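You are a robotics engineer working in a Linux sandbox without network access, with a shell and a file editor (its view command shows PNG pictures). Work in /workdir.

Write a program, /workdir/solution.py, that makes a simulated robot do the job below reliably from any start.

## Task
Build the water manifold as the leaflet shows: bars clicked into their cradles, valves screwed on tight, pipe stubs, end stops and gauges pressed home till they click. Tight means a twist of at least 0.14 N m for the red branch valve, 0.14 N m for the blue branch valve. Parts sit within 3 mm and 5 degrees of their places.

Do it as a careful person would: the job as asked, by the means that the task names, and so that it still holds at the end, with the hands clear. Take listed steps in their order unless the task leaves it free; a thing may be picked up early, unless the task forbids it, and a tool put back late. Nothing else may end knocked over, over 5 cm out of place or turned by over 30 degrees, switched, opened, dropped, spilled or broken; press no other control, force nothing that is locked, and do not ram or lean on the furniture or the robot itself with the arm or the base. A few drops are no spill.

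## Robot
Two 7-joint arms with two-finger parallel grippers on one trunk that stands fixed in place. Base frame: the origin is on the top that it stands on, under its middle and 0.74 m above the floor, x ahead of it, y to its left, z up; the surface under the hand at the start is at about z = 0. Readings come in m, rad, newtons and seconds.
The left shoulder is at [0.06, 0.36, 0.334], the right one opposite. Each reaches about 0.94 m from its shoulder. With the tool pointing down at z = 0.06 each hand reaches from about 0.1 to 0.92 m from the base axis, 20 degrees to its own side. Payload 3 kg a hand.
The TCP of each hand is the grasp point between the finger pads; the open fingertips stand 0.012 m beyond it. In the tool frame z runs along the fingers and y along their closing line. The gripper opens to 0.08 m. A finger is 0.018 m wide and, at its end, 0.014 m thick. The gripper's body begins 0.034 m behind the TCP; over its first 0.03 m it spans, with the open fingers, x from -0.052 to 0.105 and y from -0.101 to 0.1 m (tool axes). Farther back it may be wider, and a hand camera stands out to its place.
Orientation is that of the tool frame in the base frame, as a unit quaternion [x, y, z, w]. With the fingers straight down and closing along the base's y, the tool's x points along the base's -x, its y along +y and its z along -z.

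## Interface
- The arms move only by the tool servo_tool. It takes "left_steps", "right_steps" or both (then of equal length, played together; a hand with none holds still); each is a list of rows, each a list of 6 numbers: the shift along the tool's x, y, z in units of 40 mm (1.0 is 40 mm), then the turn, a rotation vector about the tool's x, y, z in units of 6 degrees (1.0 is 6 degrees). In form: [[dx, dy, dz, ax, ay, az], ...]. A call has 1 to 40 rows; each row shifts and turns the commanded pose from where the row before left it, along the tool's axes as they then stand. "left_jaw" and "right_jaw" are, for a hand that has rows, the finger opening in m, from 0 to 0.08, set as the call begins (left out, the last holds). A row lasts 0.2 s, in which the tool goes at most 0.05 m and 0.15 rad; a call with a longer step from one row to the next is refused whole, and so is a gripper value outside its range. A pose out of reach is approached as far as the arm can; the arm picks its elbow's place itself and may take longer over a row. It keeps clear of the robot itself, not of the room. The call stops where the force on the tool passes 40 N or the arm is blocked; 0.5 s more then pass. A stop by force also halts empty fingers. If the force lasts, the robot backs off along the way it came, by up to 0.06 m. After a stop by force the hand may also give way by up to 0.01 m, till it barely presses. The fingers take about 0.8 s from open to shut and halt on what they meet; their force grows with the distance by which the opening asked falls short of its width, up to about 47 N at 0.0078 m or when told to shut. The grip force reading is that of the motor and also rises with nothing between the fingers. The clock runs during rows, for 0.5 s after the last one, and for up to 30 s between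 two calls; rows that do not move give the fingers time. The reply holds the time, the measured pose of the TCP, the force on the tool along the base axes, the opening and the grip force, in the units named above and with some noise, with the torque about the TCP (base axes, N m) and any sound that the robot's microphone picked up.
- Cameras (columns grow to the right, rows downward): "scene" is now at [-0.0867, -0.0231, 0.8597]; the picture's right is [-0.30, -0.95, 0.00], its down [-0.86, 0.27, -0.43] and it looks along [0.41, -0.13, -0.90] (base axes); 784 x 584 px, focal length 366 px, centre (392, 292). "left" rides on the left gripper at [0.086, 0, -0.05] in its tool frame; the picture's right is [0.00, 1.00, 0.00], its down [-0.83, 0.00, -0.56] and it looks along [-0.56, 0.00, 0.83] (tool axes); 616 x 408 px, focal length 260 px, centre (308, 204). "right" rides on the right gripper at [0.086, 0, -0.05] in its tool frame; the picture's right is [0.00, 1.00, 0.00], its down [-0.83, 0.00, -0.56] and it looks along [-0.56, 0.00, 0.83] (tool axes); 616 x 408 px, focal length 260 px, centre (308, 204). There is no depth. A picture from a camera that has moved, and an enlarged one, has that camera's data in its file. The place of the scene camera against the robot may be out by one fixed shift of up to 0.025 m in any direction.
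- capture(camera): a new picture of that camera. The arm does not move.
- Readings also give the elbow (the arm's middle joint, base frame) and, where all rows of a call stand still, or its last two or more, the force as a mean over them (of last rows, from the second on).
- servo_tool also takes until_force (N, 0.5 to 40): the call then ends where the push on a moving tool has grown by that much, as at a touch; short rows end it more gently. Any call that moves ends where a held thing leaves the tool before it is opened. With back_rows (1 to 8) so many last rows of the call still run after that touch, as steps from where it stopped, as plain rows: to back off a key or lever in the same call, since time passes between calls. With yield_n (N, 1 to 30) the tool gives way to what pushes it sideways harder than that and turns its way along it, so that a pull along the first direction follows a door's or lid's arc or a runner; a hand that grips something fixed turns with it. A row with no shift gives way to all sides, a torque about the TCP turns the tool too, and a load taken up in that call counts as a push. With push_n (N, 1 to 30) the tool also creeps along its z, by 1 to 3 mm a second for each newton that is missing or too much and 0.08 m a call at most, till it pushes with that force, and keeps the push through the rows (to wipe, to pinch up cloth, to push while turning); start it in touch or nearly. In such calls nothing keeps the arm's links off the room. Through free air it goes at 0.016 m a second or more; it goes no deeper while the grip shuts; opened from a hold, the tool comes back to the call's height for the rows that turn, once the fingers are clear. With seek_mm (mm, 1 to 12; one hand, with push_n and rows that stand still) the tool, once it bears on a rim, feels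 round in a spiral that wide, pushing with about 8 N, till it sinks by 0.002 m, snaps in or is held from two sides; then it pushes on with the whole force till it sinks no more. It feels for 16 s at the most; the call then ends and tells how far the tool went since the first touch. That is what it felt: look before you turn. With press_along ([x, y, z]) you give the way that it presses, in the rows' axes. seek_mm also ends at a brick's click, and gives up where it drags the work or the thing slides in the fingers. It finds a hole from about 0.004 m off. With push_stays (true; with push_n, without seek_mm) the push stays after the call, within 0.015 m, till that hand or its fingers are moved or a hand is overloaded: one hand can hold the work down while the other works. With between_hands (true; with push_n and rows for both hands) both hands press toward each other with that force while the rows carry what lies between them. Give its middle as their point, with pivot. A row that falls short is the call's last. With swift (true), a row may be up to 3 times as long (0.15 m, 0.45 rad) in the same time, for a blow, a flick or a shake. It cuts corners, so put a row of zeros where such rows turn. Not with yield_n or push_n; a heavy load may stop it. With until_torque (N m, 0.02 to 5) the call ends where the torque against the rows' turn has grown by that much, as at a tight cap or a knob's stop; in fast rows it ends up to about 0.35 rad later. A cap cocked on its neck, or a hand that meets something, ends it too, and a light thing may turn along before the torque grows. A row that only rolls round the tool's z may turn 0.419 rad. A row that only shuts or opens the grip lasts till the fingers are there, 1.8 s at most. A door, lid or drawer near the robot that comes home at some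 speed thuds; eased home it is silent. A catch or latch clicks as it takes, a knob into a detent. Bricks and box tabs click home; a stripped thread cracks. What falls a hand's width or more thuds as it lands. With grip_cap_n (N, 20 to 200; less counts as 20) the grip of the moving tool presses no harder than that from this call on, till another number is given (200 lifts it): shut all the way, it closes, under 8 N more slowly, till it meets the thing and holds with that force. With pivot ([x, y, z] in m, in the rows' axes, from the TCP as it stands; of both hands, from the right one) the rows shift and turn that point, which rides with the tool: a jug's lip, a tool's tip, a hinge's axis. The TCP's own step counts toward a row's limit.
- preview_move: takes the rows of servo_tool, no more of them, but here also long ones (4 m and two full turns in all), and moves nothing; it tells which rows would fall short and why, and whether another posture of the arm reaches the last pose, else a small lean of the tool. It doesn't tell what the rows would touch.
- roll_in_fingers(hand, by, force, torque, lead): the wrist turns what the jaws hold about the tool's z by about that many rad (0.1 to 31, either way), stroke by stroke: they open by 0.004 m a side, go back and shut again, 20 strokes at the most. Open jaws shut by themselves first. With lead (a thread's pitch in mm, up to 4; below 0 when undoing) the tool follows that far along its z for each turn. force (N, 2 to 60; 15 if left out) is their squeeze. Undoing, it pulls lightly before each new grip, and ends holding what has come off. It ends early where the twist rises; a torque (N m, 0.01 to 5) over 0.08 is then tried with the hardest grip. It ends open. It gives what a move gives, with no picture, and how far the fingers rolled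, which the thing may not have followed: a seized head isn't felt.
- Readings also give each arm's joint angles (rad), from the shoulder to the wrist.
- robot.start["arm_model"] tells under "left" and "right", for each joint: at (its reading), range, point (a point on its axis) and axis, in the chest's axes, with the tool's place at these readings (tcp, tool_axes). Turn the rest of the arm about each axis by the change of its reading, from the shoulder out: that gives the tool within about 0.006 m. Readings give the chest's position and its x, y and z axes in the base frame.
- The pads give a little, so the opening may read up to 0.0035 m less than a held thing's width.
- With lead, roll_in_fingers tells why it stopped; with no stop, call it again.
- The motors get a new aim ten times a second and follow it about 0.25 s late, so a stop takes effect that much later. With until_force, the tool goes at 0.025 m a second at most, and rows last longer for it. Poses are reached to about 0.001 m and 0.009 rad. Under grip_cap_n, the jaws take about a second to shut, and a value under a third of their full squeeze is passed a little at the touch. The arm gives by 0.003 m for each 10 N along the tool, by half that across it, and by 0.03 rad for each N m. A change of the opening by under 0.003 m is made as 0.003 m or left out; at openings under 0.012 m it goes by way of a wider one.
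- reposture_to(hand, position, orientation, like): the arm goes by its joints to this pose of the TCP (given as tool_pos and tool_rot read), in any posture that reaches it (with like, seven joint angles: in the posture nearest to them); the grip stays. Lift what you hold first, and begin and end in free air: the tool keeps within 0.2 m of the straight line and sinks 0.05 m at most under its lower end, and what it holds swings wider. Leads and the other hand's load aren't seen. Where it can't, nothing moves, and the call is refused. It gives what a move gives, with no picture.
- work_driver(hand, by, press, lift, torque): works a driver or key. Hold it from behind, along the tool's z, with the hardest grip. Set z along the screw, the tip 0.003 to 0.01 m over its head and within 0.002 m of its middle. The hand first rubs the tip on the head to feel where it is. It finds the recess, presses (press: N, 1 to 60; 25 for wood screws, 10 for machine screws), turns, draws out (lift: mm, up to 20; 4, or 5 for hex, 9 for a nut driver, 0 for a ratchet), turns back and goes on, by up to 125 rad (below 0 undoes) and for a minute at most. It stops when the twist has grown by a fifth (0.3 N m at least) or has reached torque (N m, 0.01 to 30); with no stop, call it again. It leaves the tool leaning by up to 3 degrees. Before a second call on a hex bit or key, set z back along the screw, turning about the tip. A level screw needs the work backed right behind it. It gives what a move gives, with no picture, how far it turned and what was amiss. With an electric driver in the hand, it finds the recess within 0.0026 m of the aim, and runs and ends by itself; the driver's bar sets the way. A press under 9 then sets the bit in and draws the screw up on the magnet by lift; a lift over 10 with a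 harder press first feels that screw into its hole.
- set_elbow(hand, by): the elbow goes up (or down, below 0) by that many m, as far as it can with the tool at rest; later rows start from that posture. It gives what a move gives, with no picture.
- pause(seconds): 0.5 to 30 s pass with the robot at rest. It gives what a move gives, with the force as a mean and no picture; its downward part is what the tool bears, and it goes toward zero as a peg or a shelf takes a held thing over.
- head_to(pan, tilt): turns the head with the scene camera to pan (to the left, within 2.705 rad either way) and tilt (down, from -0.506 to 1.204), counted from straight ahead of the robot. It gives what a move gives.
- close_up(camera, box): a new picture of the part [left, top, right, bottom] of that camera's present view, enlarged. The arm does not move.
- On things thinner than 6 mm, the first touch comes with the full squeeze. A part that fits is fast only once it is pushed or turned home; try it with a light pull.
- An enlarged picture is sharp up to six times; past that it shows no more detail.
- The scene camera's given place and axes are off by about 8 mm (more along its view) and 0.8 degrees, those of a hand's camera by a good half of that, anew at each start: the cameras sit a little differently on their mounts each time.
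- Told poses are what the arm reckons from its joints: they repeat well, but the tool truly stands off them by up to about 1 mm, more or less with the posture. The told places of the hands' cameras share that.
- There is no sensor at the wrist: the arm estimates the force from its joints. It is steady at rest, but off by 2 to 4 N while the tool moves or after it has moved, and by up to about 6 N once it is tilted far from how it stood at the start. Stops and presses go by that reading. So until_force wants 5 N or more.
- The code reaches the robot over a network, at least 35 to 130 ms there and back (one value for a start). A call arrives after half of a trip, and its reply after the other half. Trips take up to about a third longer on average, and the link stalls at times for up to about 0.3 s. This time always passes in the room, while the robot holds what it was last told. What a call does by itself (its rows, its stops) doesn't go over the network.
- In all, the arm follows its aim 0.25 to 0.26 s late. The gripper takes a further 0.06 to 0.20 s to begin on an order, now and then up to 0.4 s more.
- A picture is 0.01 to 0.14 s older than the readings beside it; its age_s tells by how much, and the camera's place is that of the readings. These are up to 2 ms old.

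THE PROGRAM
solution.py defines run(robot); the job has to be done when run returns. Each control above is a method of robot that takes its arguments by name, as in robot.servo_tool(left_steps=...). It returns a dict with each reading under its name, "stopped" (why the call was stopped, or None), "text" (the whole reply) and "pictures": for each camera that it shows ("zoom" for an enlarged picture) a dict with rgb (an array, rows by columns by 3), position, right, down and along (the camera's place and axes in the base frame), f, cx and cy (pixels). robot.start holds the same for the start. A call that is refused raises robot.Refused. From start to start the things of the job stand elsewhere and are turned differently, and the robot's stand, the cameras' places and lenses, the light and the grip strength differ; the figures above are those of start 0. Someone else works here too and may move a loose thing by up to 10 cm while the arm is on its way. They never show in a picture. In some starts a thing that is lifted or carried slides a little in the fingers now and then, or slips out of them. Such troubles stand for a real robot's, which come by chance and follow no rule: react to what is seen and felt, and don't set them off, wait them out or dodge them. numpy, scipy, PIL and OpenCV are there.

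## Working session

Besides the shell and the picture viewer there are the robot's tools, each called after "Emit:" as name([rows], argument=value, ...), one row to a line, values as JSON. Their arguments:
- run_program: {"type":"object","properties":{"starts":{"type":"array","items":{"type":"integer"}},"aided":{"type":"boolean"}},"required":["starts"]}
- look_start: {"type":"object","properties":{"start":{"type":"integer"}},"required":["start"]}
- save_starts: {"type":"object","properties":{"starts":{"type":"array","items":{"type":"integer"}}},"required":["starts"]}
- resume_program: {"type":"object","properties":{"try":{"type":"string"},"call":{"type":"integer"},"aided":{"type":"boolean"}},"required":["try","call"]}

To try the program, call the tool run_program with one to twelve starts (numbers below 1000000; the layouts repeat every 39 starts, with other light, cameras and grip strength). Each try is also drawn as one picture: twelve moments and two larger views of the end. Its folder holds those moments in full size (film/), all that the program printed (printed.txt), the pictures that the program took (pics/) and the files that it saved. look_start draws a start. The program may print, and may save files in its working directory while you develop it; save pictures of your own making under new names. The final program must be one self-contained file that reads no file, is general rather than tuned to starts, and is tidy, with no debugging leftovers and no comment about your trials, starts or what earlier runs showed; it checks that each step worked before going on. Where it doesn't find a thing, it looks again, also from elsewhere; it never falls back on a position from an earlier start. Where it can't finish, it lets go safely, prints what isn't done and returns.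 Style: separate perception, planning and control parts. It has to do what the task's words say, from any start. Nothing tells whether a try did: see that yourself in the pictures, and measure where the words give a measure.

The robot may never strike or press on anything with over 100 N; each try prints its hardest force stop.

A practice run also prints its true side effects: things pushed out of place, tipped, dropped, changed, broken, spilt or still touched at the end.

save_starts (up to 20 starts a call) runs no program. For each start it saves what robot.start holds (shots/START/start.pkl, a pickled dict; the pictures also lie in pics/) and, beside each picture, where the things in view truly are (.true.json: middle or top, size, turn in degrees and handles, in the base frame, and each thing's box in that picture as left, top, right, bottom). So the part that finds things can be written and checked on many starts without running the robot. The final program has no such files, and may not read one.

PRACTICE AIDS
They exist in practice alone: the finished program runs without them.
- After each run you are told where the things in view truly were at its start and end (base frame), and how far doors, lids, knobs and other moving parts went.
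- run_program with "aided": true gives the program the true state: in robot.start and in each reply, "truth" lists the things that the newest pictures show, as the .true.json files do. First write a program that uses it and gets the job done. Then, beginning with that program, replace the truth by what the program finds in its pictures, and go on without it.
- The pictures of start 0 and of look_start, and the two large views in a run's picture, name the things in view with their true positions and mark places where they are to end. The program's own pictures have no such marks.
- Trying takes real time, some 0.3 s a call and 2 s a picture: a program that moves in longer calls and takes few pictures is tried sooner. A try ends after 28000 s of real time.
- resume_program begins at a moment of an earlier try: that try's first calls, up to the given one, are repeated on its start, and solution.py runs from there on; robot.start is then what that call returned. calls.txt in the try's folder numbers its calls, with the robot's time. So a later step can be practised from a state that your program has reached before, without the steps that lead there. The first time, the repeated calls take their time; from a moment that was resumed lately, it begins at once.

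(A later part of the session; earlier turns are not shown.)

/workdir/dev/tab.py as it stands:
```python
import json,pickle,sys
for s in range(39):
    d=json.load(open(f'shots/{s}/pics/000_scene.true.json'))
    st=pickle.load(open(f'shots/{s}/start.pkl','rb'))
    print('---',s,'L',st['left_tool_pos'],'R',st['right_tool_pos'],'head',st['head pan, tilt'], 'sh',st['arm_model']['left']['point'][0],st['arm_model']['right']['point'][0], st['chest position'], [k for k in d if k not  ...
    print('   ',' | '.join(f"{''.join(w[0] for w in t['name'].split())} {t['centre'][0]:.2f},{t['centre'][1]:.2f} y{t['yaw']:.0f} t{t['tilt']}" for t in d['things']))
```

```bash
cd /workdir && cat dev/common.py dev/x0.py dev/e3.py dev/mont.py; python3 dev/tab.py | head -60
```

```text
import sys,glob,json,pickle,time,os
sys.path.insert(0,'/workdir/dev')
from mont import mont,lab
for _f in sorted(glob.glob('/workdir/src/*.py')): exec(compile(open(_f).read(),_f,'exec'))
def loadpic(f):
    f=f.rsplit('.',1)[0] if f.endswith(('.png','.json')) else f
    d=json.load(open(f+'.json'))
    d={k:(np.array(v) if isinstance(v,list) else v) for k,v in d.items()}
    d['rgb']=np.ascontiguousarray(cv2.imread(f+'.png')[...,::-1]);return d
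PAL=np.array([[60,90,60],[110,150,190],[0,220,255],[0,0,255],[255,60,0],[255,255,255],[110,110,110],[255,0,255]],float)
def showclass(v): return (v.share@PAL[:7]).astype('u1')
def overlay(v,things,im=None,others=None,col=(0,255,0),k=1):
    im=np.ascontiguousarray(v.rgb[...,::-1]) if im is None else im
    if k!=1 and im.shape[1]==v.size[0]: im=cv2.resize(im,None,fx=k,fy=k,interpolation=cv2.INTER_CUBIC)
    for t in things:
        P,n,i,o=outline(v,t,others or things,count=900)
        for u in (v.project(P)+.5)*k-.5: im[int(round(u[1])),int(round(u[0]))]=col
    return im
def wire(v,things,im=None,col=(255,0,255),k=1):
    im=np.ascontiguousarray(v.rgb[...,::-1]) if im is None else im
    if k!=1 and im.shape[1]==v.size[0]: im=cv2.resize(im,None,fx=k,fy=k,interpolation=cv2.INTER_CUBIC)
    for t in things:
        for s in t.shape.solids:
            c=carry(t.pose,s.corners)
            if v.local(c)[:,2].min()<0.005: continue
            u=cv2.convexHull(((v.project(c)+.5)*k-.5).astype('f4'))
            cv2.polylines(im,[(u*16).astype('i4')],True,col,1,cv2.LINE_AA,4)
    return im

import pickle,time
CAMP=np.array([0.086,0,-0.05]);CAMA=unit([-0.56,0,0.83])
class XB:
    def __init__(s,robot):
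        s.r=robot;s.last=robot.start;s.arms={h:Arm(robot.start,h) for h in HANDS} if 'arm_model' in robot.start else None
    def pose(s,h): return frame(Rotation.from_quat(s.last[h+'_tool_rot']).as_matrix(),s.last[h+'_tool_pos'])
    def say(s,h,tag=''):
        r=s.last
        extra={k:v for k,v in r.items() if not k.startswith(('left_','right_','chest','head','text','truth','pictures','left joints','right joints')) and v is not None}
        print(tag,'p',r[h+'_tool_pos'],'q',r[h+'_tool_rot'],'F',r[h+'_force'],'M',r[h+'_moment'],'w',r[h+'_gripper_width'],r[h+'_gripper_force'],extra)
    def jump(s,h,T,near=None):
        A=s.arms[h];i,Q=A.postures(T[None]);q0=np.array(s.last[h+'_joint angles'])
        c=.3*Q[:,2]**2+.3*Q[:,4]**2+0.2*((Q-q0)**2).sum(1)-A.margin(Q).clip(0,.3)*10
        q=Q[c.argmin()]
        try: s.last=s.r.reposture_to(hand=h,position=T[:3,3].tolist(),orientation=Rotation.from_matrix(T[:3,:3]).as_quat().tolist(),like=q.tolist())
        except s.r.Refused as e:
            P=A.tool_pose(q0+np.linspace(0,1,20)[:,None]*(q-q0))[:,:3,3]
            print('REFUSED',e,q0.round(2),q.round(2),P[[0,5,10,15,19]].round(2).tolist());s.go(h,T)
        if s.last['stopped']: print('STOP',s.last['stopped'])
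    def go(s,h,T,jaw=None,step=0.04,ang=0.12,still=0,start=None,**kw):
        A=s.pose(h) if start is None else start
        d,a=gap(A,T);n=int(max(1,np.ceil(d/step),np.ceil(a/ang)));rows=[]
        for B in between(A,T,n):
            D=inverse(A)@B;rows.append([*(D[:3,3]/0.04),*(rotvec(D[:3,:3])/(6*DEG))]);A=B
        rows=np.array(rows).tolist()+[[0.]*6]*still
        while rows:
            a={h+'_steps':rows[:40]};rows=rows[40:]
            if jaw is not None:a[h+'_jaw']=jaw
            s.last=s.r.servo_tool(**a,**kw)
            if s.last['stopped']: print('STOP',s.last['stopped']);break
    def hold(s,h,n=1,jaw=None,**kw):
        a={h+'_steps':[[0.]*6]*n}
        if jaw is not None:a[h+'_jaw']=jaw
        s.last=s.r.servo_tool(**a,**kw)
    def pause(s,t=0.5): s.last=s.r.pause(seconds=t)
    def zoom(s,h,z,c=(308,204)):
        w,hh=308/z,204/z
        return s.r.close_up(camera=h,box=[c[0]-w,c[1]-hh,c[0]+w,c[1]+hh])['pictures']['zoom']
    def view(s,h,target,yaw,pitch,dist,zoom):
        R=pointing_down(yaw)@rot(EY,0.593-pitch)
        s.jump(h,frame(R,np.array(target)-R@(CAMP+dist*CAMA)));s.pause(0.8)
        return s.zoom(h,zoom)
def run(robot):
    b=XB(robot);h='left'
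    b.jump('right',frame(pointing_down(-1.0),[0.25,-0.65,0.4]))
    B=[0.29,-0.12,0.01]
    for yaw,pitch,d in ():
        b.view(h,B,yaw,pitch,d,1.6)
    C=[0.268,-0.018,0.025]
    for yaw,pitch,d in ((0,0,.25),(0.5,.7,.25),(-0.6,.9,.25),(-1.57,.9,.25)):
        b.view(h,C,yaw,pitch,d,4.5)
    for yaw,pitch,d in ((0,0,.3),(0,1.,.3),(-1.4,.8,.33)):
        b.view(h,[0.39,0.16,0.045],yaw,pitch,d,2.2)
    for yaw,pitch,d in ((-1.5,0,.3),(-1.5,.7,.3),(-2.9,.8,.3)):
        b.view(h,[0.15,0.171,0.02],yaw,pitch,d,2.2)
    for yaw,pitch,d in ((0,0,.25),(-1.5,.9,.25)):
        b.view(h,[0.476,0.183,0.013],yaw,pitch,d,6)
    for yaw,pitch,d in ((0,0.2,.28),(-1.5,.9,.25)):
        b.view(h,[0.522,-0.159,0.02],yaw,pitch,d,5)
    b.view(h,[0.66,-0.1,0.12],-1.0,1.1,.55,1.3)
    b.view(h,[0.66,-0.1,0.12],0,.6,.5,1.0)
    b.jump(h,frame(pointing_down(0.),[0.35,0.33,0.2]))
    for jaw in (0.08,0.05,0.025,0.0):
        b.hold(h,5,jaw);b.pause();b.say(h);b.zoom(h,1.7,(308,287))
    b.hold(h,5,0.05)
    b.jump(h,frame(pointing_down(0.),[0.42,0.0,0.25]))
    b.view('right',[0.42,0.0,0.29],1.571,1.571,.33,1.7)
    b.pause();b.say(h)
    b.jump(h,frame(pointing_down(1.571),[0.42,0.0,0.25]));b.pause();b.say(h);b.zoom('right',1.7)
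import cv2,numpy as np,sys
def mont(ims,cols,w=None):
    if w: ims=[cv2.resize(i,(w,int(i.shape[0]*w/i.shape[1])),interpolation=cv2.INTER_AREA if w<i.shape[1] else cv2.INTER_CUBIC) for i in ims]
    H=max(i.shape[0] for i in ims);W=max(i.shape[1] for i in ims)
    rows=(len(ims)+cols-1)//cols
    o=np.zeros((rows*H,cols*W,3),np.uint8)
    for k,i in enumerate(ims):
        o[k//cols*H:k//cols*H+i.shape[0],k%cols*W:k%cols*W+i.shape[1]]=i
    return o
def lab(im,t):
    im=im.copy();cv2.putText(im,str(t),(4,18),0,0.6,(0,0,0),4);cv2.putText(im,str(t),(4,18),0,0.6,(0,255,255),1);return im
if __name__=='__main__':
    out,cols,w=sys.argv[1],int(sys.argv[2]),int(sys.argv[3])
    cv2.imwrite(out,mont([lab(cv2.imread(f),f.split('/')[-1][:-4]) for f in sys.argv[4:]],cols,w or None))
--- 0 L [0.5249, 0.0234, 0.3331] R [0.5204, -0.4174, 0.3089] head [-0.305, 1.124] sh [0.06, 0.36, 0.0] [0.06, -0.36, 0.0] [0.0, -0.0001, 0.3339] []
    hmb 0.15,0.17 y-107 t0 | rbv 0.37,0.02 y-170 t91 | lrps 0.37,0.22 y-76 t0 | pg 0.52,-0.16 y-81 t0 | rbv 0.26,0.07 y-90 t0 | srps 0.39,0.16 y-76 t0 | es 0.48,0.18 y-71 t0 | rbv 0.33,0.29 y-5 t91 | srps 0.40,0.10 y-76 t0 | es 0.59,0.21 y-99 t0 | cmb 0.30,-0.48 y-72 t0 | bbv 0.14,-0.23 y-10 t91 | sbps 0.42,-0.42 y-92 t0 | es 0.50,-0.39 y-95 t0 | bbv 0.59,-0.54 y129 t91 | sbps 0.42,-0.48 y-92 t0
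--- 1 L [0.5461, -0.0005, 0.3307] R [0.4268, -0.5059, 0.3356] head [-0.679, 1.056] sh [0.06, 0.36, 0.0] [0.06, -0.36, 0.0] [0.0, -0.0, 0.3341] []
    hmb 0.20,0.10 y-70 t0 | rbv 0.45,-0.12 y-170 t91 | lrps 0.42,0.12 y-88 t0 | pg 0.47,-0.22 y-148 t0 | rbv 0.33,0.08 y-80 t0 | srps 0.42,0.06 y-88 t0 | es 0.53,0.00 y-111 t0 | rbv 0.69,0.06 y63 t91 | srps 0.42,0.00 y-88 t0 | es 0.53,0.15 y-115 t0 | cmb 0.11,-0.48 y-173 t90 | bbv 0.44,-0.37 y72 t91 | sbps 0.34,-0.45 y-97 t0 | es 0.44,-0.46 y-71 t0 | bbv 0.48,-0.61 y142 t91 | sbps 0.33,-0.50 y-97 t0
--- 2 L [0.6248, 0.1563, 0.264] R [0.5581, -0.2934, 0.3156] head [-0.194, 1.098] sh [0.06, 0.36, 0.0] [0.06, -0.36, 0.0] [0.0, -0.0001, 0.334] []
    hmb 0.17,0.20 y-89 t0 | rbv 0.16,-0.08 y15 t91 | lrps 0.37,0.24 y-85 t0 | pg 0.47,-0.03 y-126 t0 | rbv 0.26,0.13 y-68 t0 | srps 0.38,0.18 y-85 t0 | es 0.45,0.15 y-61 t0 | rbv 0.18,0.37 y91 t91 | srps 0.38,0.12 y-85 t0 | es 0.48,0.34 y-83 t0 | cmb 0.19,-0.41 y73 t90 | bbv 0.47,-0.18 y-88 t91 | sbps 0.40,-0.31 y-98 t0 | es 0.46,-0.24 y-75 t0 | bbv 0.30,-0.42 y99 t91 | sbps 0.39,-0.37 y-98 t0
--- 3 L [0.577, -0.0738, 0.3233] R [0.2959, -0.4556, 0.3325] head [-0.445, 1.096] sh [0.06, 0.36, 0.0] [0.06, -0.36, 0.0] [-0.0, -0.0001, 0.3341] []
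    hmb 0.24,0.09 y-93 t0 | rbv 0.07,-0.11 y-44 t91 | lrps 0.40,0.16 y-87 t0 | pg 0.29,-0.08 y-146 t0 | rbv 0.32,0.01 y107 t91 | srps 0.40,0.10 y-87 t0 | es 0.55,0.06 y-84 t0 | rbv 0.41,0.24 y167 t91 | srps 0.40,0.04 y-87 t0 | es 0.48,0.09 y-94 t0 | cmb 0.14,-0.61 y131 t90 | bbv 0.38,-0.42 y-8 t91 | sbps 0.39,-0.55 y-96 t0 | es 0.48,-0.50 y-59 t0 | bbv 0.62,-0.52 y65 t91 | sbps 0.39,-0.61 y-96 t0
--- 4 L [0.3605, 0.5167, 0.2966] R [0.5435, 0.1037, 0.304] head [0.356, 1.134] sh [0.06, 0.36, 0.0] [0.06, -0.36, 0.0] [0.0, -0.0001, 0.3339] []
    rbv 0.49,0.45 y111 t91 | lrps 0.42,0.60 y-90 t0 | pg 0.51,0.30 y169 t0 | rbv 0.30,0.52 y-51 t0 | srps 0.42,0.54 y-90 t0 | es 0.36,0.62 y-82 t0 | rbv 0.64,0.61 y-70 t91 | srps 0.42,0.48 y-90 t0 | es 0.41,0.69 y-73 t0 | cmb 0.15,-0.10 y93 t90 | bbv 0.19,0.09 y174 t91 | sbps 0.38,-0.02 y-87 t0 | es 0.39,0.06 y-103 t0 | bbv 0.45,-0.23 y-72 t91 | sbps 0.38,-0.08 y-87 t0 | es 0.48,-0.07 y-117 t0
--- 5 L [0.5537, 0.0809, 0.3417] R [0.493, -0.372, 0.3206] head [-0.272, 1.093] sh [0.06, 0.36, 0.0] [0.06, -0.36, 0.0] [0.0002, -0.0001, 0.3341] []
    hmb 0.20,0.18 y-107 t0 | rbv 0.19,-0.09 y34 t91 | lrps 0.39,0.22 y-94 t0 | pg 0.51,0.00 y-68 t0 | rbv 0.28,0.06 y-77 t0 | srps 0.39,0.16 y-94 t0 | es 0.45,0.04 y-81 t0 | rbv 0.58,0.21 y-37 t91 | srps 0.38,0.10 y-94 t0 | es 0.44,0.30 y-69 t0 | cmb 0.20,-0.49 y12 t90 | bbv 0.26,-0.37 y155 t91 | sbps 0.39,-0.38 y-89 t0 | es 0.46,-0.40 y-72 t0 | bbv 0.47,-0.54 y130 t91 | sbps 0.39,-0.44 y-89 t0
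--- 6 L [0.5081, 0.0817, 0.3534] R [0.5235, -0.3898, 0.301] head [-0.386, 1.115] sh [0.06, 0.36, 0.0] [0.06, -0.36, 0.0] [-0.0, 0.0002, 0.3342] []
    hmb 0.12,0.06 y-77 t0 | rbv 0.47,0.11 y-38 t91 | lrps 0.38,0.28 y-91 t0 | pg 0.32,0.02 y-147 t0 | rbv 0.27,0.10 y-57 t0 | srps 0.38,0.22 y-91 t0 | es 0.48,0.05 y-93 t0 | rbv 0.28,0.28 y106 t91 | srps 0.38,0.16 y-91 t0 | es 0.48,0.21 y-55 t0 | bbv 0.30,-0.33 y44 t91 | sbps 0.41,-0.37 y-90 t0 | es 0.48,-0.31 y-68 t0 | bbv 0.63,-0.52 y87 t91 | sbps 0.41,-0.43 y-90 t0 | es 0.55,-0.41 y-102 t0
--- 7 L [0.5556, -0.0685, 0.253] R [0.4112, -0.5308, 0.3496] head [-0.541, 1.131] sh [0.06, 0.36, 0.0] [0.06, -0.36, 0.0] [0.0, 0.0002, 0.3339] []
    hmb 0.15,0.07 y-98 t0 | rbv 0.49,-0.05 y102 t91 | lrps 0.38,0.14 y-76 t0 | pg 0.30,-0.02 y92 t0 | rbv 0.29,0.07 y-94 t0 | srps 0.40,0.08 y-76 t0 | es 0.35,-0.07 y-80 t0 | rbv 0.55,0.09 y-141 t91 | srps 0.41,0.03 y-76 t0 | es 0.48,0.18 y-102 t0 | cmb 0.10,-0.57 y133 t90 | bbv 0.38,-0.43 y111 t91 | sbps 0.38,-0.52 y-74 t0 | es 0.50,-0.48 y-116 t0 | bbv 0.28,-0.59 y-5 t91 | sbps 0.40,-0.57 y-74 t0
--- 8 L [0.525, -0.026, 0.3219] R [0.3613, -0.4478, 0.3194] head [-0.553, 1.094] sh [0.06, 0.36, 0.0] [0.06, -0.36, 0.0] [-0.0001, -0.0001, 0.3339] []
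    hmb 0.15,0.06 y-75 t0 | rbv 0.25,-0.04 y170 t91 | lrps 0.42,0.09 y-90 t0 | pg 0.46,-0.17 y-97 t0 | rbv 0.31,0.06 y-93 t0 | srps 0.42,0.03 y-90 t0 | es 0.50,0.04 y-105 t0 | rbv 0.32,0.14 y-172 t91 | srps 0.41,-0.03 y-90 t0 | es 0.44,0.17 y-122 t0 | cmb 0.11,-0.48 y177 t90 | bbv 0.42,-0.38 y-103 t91 | sbps 0.38,-0.50 y-89 t0 | es 0.45,-0.46 y-117 t0 | bbv 0.70,-0.59 y-49 t91 | sbps 0.38,-0.56 y-89 t0
--- 9 L [0.6026, -0.0137, 0.3262] R [0.3608, -0.4868, 0.3548] head [-0.377, 1.105] sh [0.06, 0.36, 0.0] [0.06, -0.36, 0.0] [-0.0001, 0.0001, 0.334] []
    hmb 0.16,-0.03 y-105 t0 | rbv 0.33,-0.08 y-9 t91 | lrps 0.40,0.15 y-91 t0 | pg 0.48,-0.26 y21 t0 | rbv 0.29,0.10 y-113 t91 | srps 0.40,0.09 y-91 t0 | es 0.43,-0.05 y-118 t0 | rbv 0.34,0.28 y-54 t91 | srps 0.40,0.03 y-91 t0 | es 0.52,0.01 y-106 t0 | bbv 0.36,-0.42 y87 t92 | sbps 0.35,-0.51 y-105 t0 | es 0.43,-0.50 y-60 t0 | bbv 0.53,-0.64 y-80 t91 | sbps 0.33,-0.57 y-105 t0 | es 0.54,-0.52 y-52 t0
--- 10 L [0.5545, -0.0747, 0.2858] R [0.3437, -0.4064, 0.303] head [-0.426, 1.07] sh [0.06, 0.36, 0.0] [0.06, -0.36, 0.0] [-0.0, -0.0002, 0.3341] []
    hmb 0.22,0.04 y-90 t0 | rbv 0.15,-0.04 y-18 t91 | lrps 0.35,0.13 y-76 t0 | pg 0.29,-0.08 y170 t0 | rbv 0.39,-0.06 y-112 t0 | srps 0.36,0.07 y-76 t0 | es 0.46,0.10 y-51 t0 | rbv 0.54,0.15 y-34 t91 | srps 0.38,0.01 y-76 t0 | es 0.45,0.20 y-110 t0 | bbv 0.46,-0.35 y-116 t91 | sbps 0.39,-0.52 y-76 t0 | es 0.53,-0.44 y-97 t0 | bbv 0.58,-0.52 y-171 t91 | sbps 0.40,-0.58 y-76 t0 | es 0.51,-0.55 y-67 t0
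--- 11 L [0.5873, 0.1294, 0.296] R [0.4836, -0.3837, 0.2782] head [-0.188, 1.114] sh [0.06, 0.36, 0.0] [0.06, -0.36, 0.0] [-0.0, -0.0001, 0.3341] []
    hmb 0.25,0.15 y-81 t0 | rbv 0.14,-0.02 y-100 t91 | lrps 0.39,0.25 y-92 t0 | pg 0.36,0.04 y45 t0 | rbv 0.60,0.17 y63 t91 | srps 0.39,0.19 y-92 t0 | es 0.50,0.12 y-78 t0 | rbv 0.55,0.32 y162 t91 | srps 0.39,0.13 y-92 t0 | es 0.44,0.19 y-85 t0 | cmb 0.17,-0.48 y16 t90 | bbv 0.54,-0.21 y-179 t91 | sbps 0.40,-0.43 y-92 t0 | es 0.49,-0.41 y-96 t0 | bbv 0.31,-0.57 y177 t91 | sbps 0.40,-0.49 y-92 t0
--- 12 L [0.5622, 0.0841, 0.2575] R [0.3656, -0.405, 0.274] head [-0.272, 1.056] sh [0.06, 0.36, 0.0] [0.06, -0.36, 0.0] [-0.0001, -0.0001, 0.3339] []
    hmb 0.18,0.09 y-82 t0 | rbv 0.29,0.03 y75 t91 | lrps 0.39,0.22 y-78 t0 | pg 0.47,-0.04 y57 t0 | rbv 0.29,0.13 y-55 t0 | srps 0.41,0.16 y-78 t0 | es 0.53,0.16 y-57 t0 | rbv 0.57,0.28 y116 t91 | srps 0.42,0.10 y-78 t0 | es 0.59,0.17 y-124 t0 | bbv 0.44,-0.28 y-18 t91 | sbps 0.36,-0.38 y-74 t0 | es 0.47,-0.38 y-88 t0 | bbv 0.55,-0.40 y132 t91 | sbps 0.38,-0.44 y-74 t0 | es 0.46,-0.50 y-97 t0
--- 13 L [0.5574, -0.0532, 0.3194] R [0.3675, -0.5273, 0.2538] head [-0.447, 1.103] sh [0.06, 0.36, 0.0] [0.06, -0.36, 0.0] [-0.0001, -0.0001, 0.334] []
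    hmb 0.15,0.09 y-76 t0 | rbv 0.51,-0.20 y71 t91 | lrps 0.36,0.12 y-67 t0 | pg 0.32,-0.08 y-65 t0 | rbv 0.28,0.09 y63 t91 | srps 0.38,0.06 y-67 t0 | es 0.49,0.09 y-71 t0 | rbv 0.65,0.10 y171 t91 | srps 0.41,0.01 y-67 t0 | es 0.50,0.18 y-90 t0 | cmb 0.18,-0.51 y-178 t90 | bbv 0.43,-0.25 y-121 t91 | sbps 0.36,-0.48 y-101 t0 | es 0.49,-0.48 y-79 t0 | bbv 0.34,-0.71 y130 t91 | sbps 0.35,-0.54 y-101 t0
--- 14 L [0.6854, 0.124, 0.2839] R [0.4197, -0.3129, 0.2575] head [-0.274, 1.119] sh [0.06, 0.36, 0.0] [0.06, -0.36, 0.0] [0.0001, 0.0001, 0.334] []
    hmb 0.17,0.14 y-59 t0 | rbv 0.48,-0.13 y-162 t91 | lrps 0.41,0.22 y-103 t0 | pg 0.21,-0.02 y-160 t0 | rbv 0.31,0.11 y-102 t0 | srps 0.40,0.16 y-103 t0 | es 0.48,0.15 y-96 t0 | rbv 0.44,0.33 y-178 t91 | srps 0.39,0.11 y-103 t0 | es 0.58,0.23 y-75 t0 | cmb 0.18,-0.51 y73 t90 | bbv 0.50,-0.31 y-93 t91 | sbps 0.35,-0.37 y-80 t0 | es 0.44,-0.27 y-95 t0 | bbv 0.28,-0.61 y-84 t91 | sbps 0.36,-0.43 y-80 t0
--- 15 L [0.591, 0.1706, 0.2846] R [0.6944, -0.3595, 0.2837] head [-0.326, 0.977] sh [0.06, 0.36, 0.0] [0.06, -0.36, 0.0] [-0.0, -0.0001, 0.3341] []
    hmb 0.23,0.21 y-92 t0 | rbv 0.54,-0.09 y-16 t91 | lrps 0.42,0.23 y-95 t0 | pg 0.11,0.10 y154 t0 | rbv 0.33,0.23 y-77 t0 | srps 0.41,0.17 y-95 t0 | es 0.52,0.15 y-89 t0 | rbv 0.31,0.40 y-42 t91 | srps 0.41,0.10 y-95 t0 | es 0.44,0.35 y-83 t0 | bbv 0.43,-0.14 y68 t91 | sbps 0.35,-0.31 y-79 t0 | es 0.49,-0.34 y-123 t0 | bbv 0.60,-0.47 y-40 t91 | sbps 0.37,-0.37 y-79 t0 | es 0.29,-0.47 y-102 t0
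--- 16 L [0.5498, -0.1052, 0.2956] R [0.4349, -0.456, 0.358] head [-0.478, 1.112] sh [0.06, 0.36, 0.0] [0.06, -0.36, 0.0] [0.0002, 0.0001, 0.334] []
    hmb 0.15,0.08 y-94 t0 | rbv 0.04,-0.15 y104 t91 | lrps 0.34,0.12 y-88 t0 | pg 0.44,0.03 y17 t0 | rbv 0.27,0.06 y-73 t0 | srps 0.34,0.06 y-88 t0 | es 0.52,0.08 y-93 t0 | rbv 0.23,0.27 y38 t91 | srps 0.34,0.00 y-88 t0 | es 0.47,0.11 y-60 t0 | cmb 0.06,-0.53 y-139 t90 | bbv 0.11,-0.21 y-88 t91 | sbps 0.26,-0.41 y-93 t0 | es 0.40,-0.34 y-97 t0 | bbv 0.31,-0.67 y126 t91 | sbps 0.26,-0.47 y-93 t0
--- 17 L [0.6251, 0.0507, 0.2519] R [0.3866, -0.36, 0.3105] head [-0.267, 1.098] sh [0.06, 0.36, 0.0] [0.06, -0.36, 0.0] [0.0, -0.0001, 0.3339] []
    hmb 0.14,0.11 y-101 t0 | rbv 0.50,0.07 y94 t91 | lrps 0.33,0.18 y-65 t0 | pg 0.49,-0.04 y81 t0 | rbv 0.58,0.14 y-112 t91 | srps 0.35,0.12 y-65 t0 | es 0.46,0.18 y-81 t0 | rbv 0.55,0.32 y-156 t91 | srps 0.38,0.07 y-65 t0 | es 0.40,0.24 y-91 t0 | cmb 0.20,-0.60 y40 t90 | bbv 0.27,-0.37 y-93 t91 | sbps 0.35,-0.38 y-63 t0 | es 0.47,-0.38 y-110 t0 | bbv 0.47,-0.63 y-92 t91 | sbps 0.38,-0.43 y-63 t0
--- 18 L [0.5517, -0.0947, 0.3022] R [0.4827, -0.4965, 0.2916] head [-0.442, 1.061] sh [0.06, 0.36, 0.0] [0.06, -0.36, 0.0] [-0.0002, -0.0, 0.3341] []
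    hmb 0.26,0.05 y-88 t0 | rbv 0.44,-0.13 y145 t91 | lrps 0.36,0.17 y-66 t0 | pg 0.18,-0.00 y61 t0 | rbv 0.31,-0.02 y-82 t0 | srps 0.39,0.11 y-66 t0 | es 0.47,-0.05 y-113 t0 | rbv 0.36,0.28 y91 t91 | srps 0.41,0.06 y-66 t0 | es 0.54,0.13 y-81 t0 | cmb 0.08,-0.54 y24 t90 | bbv 0.34,-0.42 y168 t91 | sbps 0.39,-0.53 y-87 t0 | es 0.47,-0.40 y-57 t0 | bbv 0.27,-0.51 y14 t91 | sbps 0.39,-0.59 y-87 t0
--- 19 L [0.4815, 0.3283, 0.3349] R [0.671, -0.1364, 0.3242] head [-0.014, 1.134] sh [0.06, 0.36, 0.0] [0.06, -0.36, 0.0] [0.0, 0.0, 0.3339] []
    hmb 0.23,0.37 y-92 t0 | rbv 0.07,0.14 y142 t91 | lrps 0.40,0.42 y-83 t0 | pg 0.47,0.15 y41 t0 | rbv 0.33,0.31 y-84 t0 | srps 0.40,0.36 y-83 t0 | es 0.44,0.23 y-106 t0 | rbv 0.62,0.41 y104 t91 | srps 0.41,0.30 y-83 t0 | es 0.54,0.42 y-53 t0 | cmb 0.22,-0.24 y-14 t90 | bbv 0.46,-0.02 y53 t91 | sbps 0.40,-0.19 y-85 t0 | es 0.47,-0.12 y-106 t0 | bbv 0.52,-0.46 y-171 t91 | sbps 0.40,-0.25 y-85 t0
--- 20 L [0.6477, 0.0688, 0.249] R [0.4177, -0.3396, 0.3088] head [-0.354, 1.089] sh [0.06, 0.36, 0.0] [0.06, -0.36, 0.0] [-0.0, 0.0, 0.3339] []
    hmb 0.19,0.07 y-93 t0 | rbv 0.43,-0.09 y-113 t91 | lrps 0.38,0.21 y-82 t0 | pg 0.50,0.01 y-17 t0 | rbv 0.29,0.13 y-46 t91 | srps 0.39,0.15 y-82 t0 | es 0.45,0.19 y-97 t0 | rbv 0.27,0.22 y-65 t91 | srps 0.39,0.09 y-82 t0 | es 0.56,0.20 y-61 t0 | cmb 0.20,-0.51 y23 t90 | bbv 0.52,-0.20 y164 t91 | sbps 0.40,-0.36 y-82 t0 | es 0.50,-0.29 y-85 t0 | bbv 0.54,-0.58 y55 t91 | sbps 0.41,-0.42 y-82 t0
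--- 21 L [0.3532, 0.5241, 0.3175] R [0.6401, 0.0012, 0.3368] head [0.492, 1.079] sh [0.06, 0.36, 0.0] [0.06, -0.36, 0.0] [-0.0001, -0.0001, 0.3339] []
    hmb 0.17,0.59 y-59 t0 | rbv 0.46,0.26 y-57 t91 | lrps 0.41,0.63 y-108 t0 | pg 0.47,0.43 y37 t0 | rbv 0.30,0.55 y-122 t0 | srps 0.39,0.57 y-108 t0 | es 0.47,0.53 y-81 t0 | rbv 0.34,0.73 y38 t91 | srps 0.37,0.51 y-108 t0 | es 0.50,0.62 y-169 t0 | cmb 0.23,-0.06 y-98 t0 | bbv 0.14,0.17 y-104 t91 | sbps 0.41,0.05 y-90 t0 | es 0.49,0.15 y-90 t0 | bbv 0.53,-0.19 y-161 t91 | sbps 0.41,-0.01 y-90 t0
--- 22 L [0.5167, -0.0018, 0.3337] R [0.4022, -0.5371, 0.2731] head [-0.648, 1.023] sh [0.06, 0.36, 0.0] [0.06, -0.36, 0.0] [-0.0, -0.0, 0.3338] []
    hmb 0.17,-0.05 y-93 t0 | rbv 0.25,-0.01 y-148 t91 | lrps 0.42,0.12 y-88 t0 | pg 0.44,-0.21 y-110 t0 | rbv 0.26,0.08 y-87 t0 | srps 0.42,0.06 y-88 t0 | es 0.50,0.05 y-71 t0 | rbv 0.56,0.13 y-9 t91 | srps 0.42,-0.00 y-88 t0 | es 0.59,0.04 y-106 t0 | sbps 0.37,-0.53 y-83 t0 | es 0.44,-0.55 y51 t0 | bbv 0.25,-0.62 y33 t91 | sbps 0.38,-0.59 y-83 t0 | es 0.45,-0.61 y-91 t0 | bbv 0.36,-0.73 y35 t91
--- 23 L [0.6159, 0.0686, 0.2727] R [0.4735, -0.3543, 0.2902] head [-0.393, 1.11] sh [0.06, 0.36, 0.0] [0.06, -0.36, 0.0] [0.0001, -0.0002, 0.3338] []
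    hmb 0.16,0.17 y-91 t0 | rbv 0.48,0.00 y-162 t91 | lrps 0.40,0.24 y-92 t0 | pg 0.39,0.05 y15 t0 | rbv 0.22,0.12 y-115 t0 | srps 0.40,0.18 y-92 t0 | es 0.46,0.13 y-68 t0 | rbv 0.30,0.20 y-163 t91 | srps 0.40,0.12 y-92 t0 | es 0.58,0.13 y-124 t0 | cmb 0.11,-0.56 y166 t90 | bbv 0.20,-0.20 y174 t91 | sbps 0.39,-0.37 y-91 t0 | es 0.47,-0.40 y-77 t0 | bbv 0.30,-0.43 y-84 t0 | sbps 0.39,-0.43 y-91 t0
--- 24 L [0.6498, -0.0729, 0.2584] R [0.379, -0.4246, 0.2943] head [-0.525, 1.127] sh [0.06, 0.36, 0.0] [0.06, -0.36, 0.0] [-0.0, -0.0002, 0.3339] []
    hmb 0.15,0.01 y-123 t0 | rbv 0.17,-0.21 y105 t91 | lrps 0.29,0.11 y-101 t0 | pg 0.39,0.02 y-168 t0 | rbv 0.62,-0.01 y67 t91 | srps 0.28,0.05 y-101 t0 | es 0.46,0.03 y-59 t0 | rbv 0.21,0.21 y3 t91 | srps 0.26,-0.01 y-101 t0 | es 0.34,0.20 y-125 t0 | bbv 0.42,-0.41 y-76 t92 | sbps 0.40,-0.50 y-79 t0 | es 0.48,-0.40 y-109 t0 | bbv 0.29,-0.71 y-2 t91 | sbps 0.41,-0.56 y-79 t0 | es 0.48,-0.50 y-91 t0
--- 25 L [0.4845, -0.0256, 0.35] R [0.3464, -0.4406, 0.2751] head [-0.414, 1.122] sh [0.06, 0.36, 0.0] [0.06, -0.36, 0.0] [-0.0001, -0.0, 0.3341] []
    hmb 0.12,0.01 y-100 t0 | rbv 0.50,-0.04 y76 t91 | lrps 0.42,0.16 y-103 t0 | pg 0.28,-0.02 y96 t0 | rbv 0.32,0.06 y-65 t0 | srps 0.41,0.10 y-103 t0 | es 0.56,0.06 y-106 t0 | rbv 0.30,0.20 y-41 t91 | srps 0.39,0.04 y-103 t0 | es 0.51,0.03 y-86 t0 | bbv 0.48,-0.31 y-17 t91 | sbps 0.41,-0.53 y-89 t0 | es 0.49,-0.53 y-67 t0 | bbv 0.30,-0.63 y132 t91 | sbps 0.41,-0.58 y-89 t0 | es 0.55,-0.56 y-79 t0
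--- 26 L [0.4847, 0.0004, 0.2728] R [0.3869, -0.5524, 0.2501] head [-0.501, 1.161] sh [0.06, 0.36, 0.0] [0.06, -0.36, 0.0] [-0.0001, -0.0, 0.334] []
    hmb 0.09,0.05 y-86 t0 | rbv 0.31,-0.03 y-14 t91 | lrps 0.30,0.20 y-115 t0 | pg 0.41,-0.09 y1 t0 | rbv 0.21,-0.01 y-80 t0 | srps 0.28,0.15 y-115 t0 | es 0.37,0.04 y-107 t0 | rbv 0.54,0.15 y40 t91 | srps 0.25,0.09 y-115 t0 | es 0.45,0.10 y-129 t0 | bbv 0.42,-0.22 y-67 t91 | sbps 0.33,-0.47 y-101 t0 | es 0.32,-0.39 y-118 t0 | bbv 0.34,-0.67 y-169 t91 | sbps 0.32,-0.53 y-101 t0 | es 0.43,-0.42 y-63 t0
--- 27 L [0.5577, -0.0462, 0.3] R [0.4192, -0.4637, 0.3574] head [-0.571, 1.096] sh [0.06, 0.36, 0.0] [0.06, -0.36, 0.0] [-0.0001, 0.0001, 0.334] []
    hmb 0.20,0.08 y-73 t0 | rbv 0.17,-0.14 y-95 t91 | lrps 0.36,0.08 y-62 t0 | pg 0.50,-0.20 y-43 t0 | rbv 0.29,0.06 y-92 t0 | srps 0.39,0.03 y-62 t0 | es 0.54,0.00 y-53 t0 | rbv 0.28,0.18 y-93 t91 | srps 0.42,-0.02 y-62 t0 | es 0.36,0.16 y-100 t0 | bbv 0.51,-0.41 y-31 t91 | sbps 0.33,-0.47 y-81 t0 | es 0.51,-0.52 y-126 t0 | bbv 0.47,-0.64 y-64 t91 | sbps 0.34,-0.53 y-81 t0 | es 0.40,-0.61 y-93 t0
--- 28 L [0.5576, -0.0834, 0.2738] R [0.3805, -0.5147, 0.2786] head [-0.421, 1.086] sh [0.06, 0.36, 0.0] [0.06, -0.36, 0.0] [0.0001, -0.0, 0.3341] []
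    hmb 0.20,0.08 y-75 t0 | rbv 0.11,-0.12 y-159 t91 | lrps 0.41,0.16 y-86 t0 | pg 0.51,-0.08 y-82 t0 | rbv 0.32,0.08 y18 t91 | srps 0.41,0.10 y-86 t0 | es 0.50,-0.01 y-77 t0 | rbv 0.34,0.21 y73 t91 | srps 0.42,0.04 y-86 t0 | es 0.50,0.09 y-70 t0 | cmb 0.20,-0.53 y-170 t90 | bbv 0.49,-0.34 y0 t91 | sbps 0.42,-0.52 y-91 t0 | es 0.41,-0.45 y-118 t0 | bbv 0.56,-0.52 y141 t91 | sbps 0.42,-0.58 y-91 t0
--- 29 L [0.6076, -0.0475, 0.3054] R [0.4558, -0.4934, 0.3024] head [-0.452, 1.1] sh [0.06, 0.36, 0.0] [0.06, -0.36, 0.0] [-0.0, 0.0, 0.3341] []
    hmb 0.19,0.06 y-109 t0 | rbv 0.48,-0.02 y-87 t91 | lrps 0.41,0.11 y-87 t0 | pg 0.15,-0.22 y-50 t0 | rbv 0.33,-0.03 y-155 t91 | srps 0.41,0.05 y-87 t0 | es 0.49,0.07 y-86 t0 | rbv 0.37,0.23 y-149 t91 | srps 0.41,-0.01 y-87 t0 | es 0.51,0.12 y-69 t0 | cmb 0.07,-0.57 y-143 t90 | bbv 0.46,-0.27 y-100 t91 | sbps 0.36,-0.47 y-112 t0 | es 0.44,-0.41 y-109 t0 | bbv 0.33,-0.72 y-128 t91 | sbps 0.34,-0.52 y-112 t0
```

```bash
cd /workdir && ls runs/009_start0/pics runs/010_start0/pics runs/005_start0/pics | grep -v json | tr '\n' ' '; python3 dev/mont.py v/m.png 3 616 runs/010_start0/pics/00[59]*.png runs/010_start0/pics/01[269]*.png runs/010_start0/pics/02[37]*.png runs/010_start0/pics/030*.png runs/009_start0/pics/005*.png; cat shots/0/pics/000_scene.true.json | head -c 2500
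```

```text
runs/005_start0/pics: 000_left.png 000_right.png 000_scene.png 002_zoom.png 003_zoom.png 004_zoom.png 005_zoom.png 009_zoom.png 013_zoom.png 016_zoom.png 020_zoom.png 023_zoom.png 027_zoom.png 030_zoom.png 034_zoom.png 037_zoom.png 042_zoom.png 047_zoom.png 051_zoom.png 055_zoom.png  runs/009_start0/pics: 000_left.png 000_right.png 000_scene.png 005_zoom.png 008_zoom.png 012_zoom.png 015_zoom.png 019_zoom.png 023_zoom.png 026_zoom.png 030_zoom.png  runs/010_start0/pics: 000_left.png 000_right.png 000_scene.png 005_zoom.png 008_zoom.png 012_zoom.png 016_zoom.png 019_zoom.png 023_zoom.png 027_zoom.png 030_zoom.png {"time_s": 0.0, "things": [{"name": "hot manifold bar", "centre": [0.15, 0.171, 0.02], "size": [0.23, 0.028, 0.04], "yaw": -107.0, "tilt": 0, "foot_top_z": [0.0, 0.04], "box": [223, 379, 326, 394]}, {"name": "red branch valve", "centre": [0.371, 0.022, 0.014], "size": [0.028, 0.04, 0.058], "yaw": -170.0, "tilt": 91, "foot_top_z": [-0.001, 0.028], "box": [307, 276, 327, 300]}, {"name": "long red pipe stub", "centre": [0.374, 0.219, 0.055], "size": [0.016, 0.016, 0.1], "yaw": -76.0, "tilt": 0, "foot_top_z": [0.005, 0.105], "box": [224, 289, 244, 309]}, {"name": "pressure gauge", "centre": [0.522, -0.159, 0.02], "size": [0.042, 0.041, 0.04], "yaw": -81.0, "tilt": 0, "foot_top_z": [0.0, 0.04], "box": [360, 215, 376, 233]}, {"name": "red branch valve", "centre": [0.259, 0.068, 0.029], "size": [0.028, 0.04, 0.058], "yaw": -90.0, "tilt": 0, "foot_top_z": [0.0, 0.058], "box": [300, 319, 316, 339]}, {"name": "short red pipe stub", "centre": [0.388, 0.16, 0.04], "size": [0.016, 0.016, 0.07], "yaw": -76.0, "tilt": 0, "foot_top_z": [0.005, 0.075], "box": [253, 283, 266, 298]}, {"name": "end stop", "centre": [0.476, 0.183, 0.013], "size": [0.025, 0.025, 0.025], "yaw":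 -71.0, "tilt": 0, "foot_top_z": [0.0, 0.025], "box": [245, 265, 257, 277]}, {"name": "red branch valve", "centre": [0.334, 0.294, 0.014], "size": [0.028, 0.04, 0.058], "yaw": -5.0, "tilt": 91, "foot_top_z": [-0.001, 0.028], "box": [204, 317, 222, 343]}, {"name": "short red pipe stub", "centre": [0.402, 0.102, 0.04], "size": [0.016, 0.016, 0.07], "yaw": -76.0, "tilt": 0, "foot_top_z": [0.005, 0.075], "box": [276, 272, 288, 287]}, {"name": "end stop", "centre": [0.592, 0.208, 0.013], "size": [0.025, 0.025, 0.025], "yaw": -99.0, "tilt": 0, "foot_top_z": [0.0, 0.025], "box": [230, 233, 242, 245]}, {"name": "cold manifold bar", "centre": [0.302, -0.477, 0.02], "size": [0.23, 0.028, 0.04], "yaw": -72.0, "tilt": 0, "foot_top_z": [0.0, 0.04], "box": [467, 235, 538, 288]}, {"name": "blue branch valve", "centre": [0.143, -0.232, 0.014], "size": [0.028, 0.04, 0.058], "yaw": -10.0, "tilt": 91, "foot_top_z": [-0.001, 0.028], "box": [430, 326, 450, 353]}, {"name": "short blue pipe stub", "centre": [0.423, -0.42, 0.04], "size": [0.016, 0.016, 0.07], "yaw": -92.0, "tilt": 0, "foot_top_z": [0.005, 0.075], "box": [464, 215, 473, 231]}, {"name": "end stop", "centre": [0.498, -0.392, 0.013], "size": [0.025, 0.025, 0.025], "yaw": -95.0, "tilt": 0, "foot_top_z": [0.0, 0.025], "box": [442, 208, 452, 219]}, {"name": "blue branch
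```

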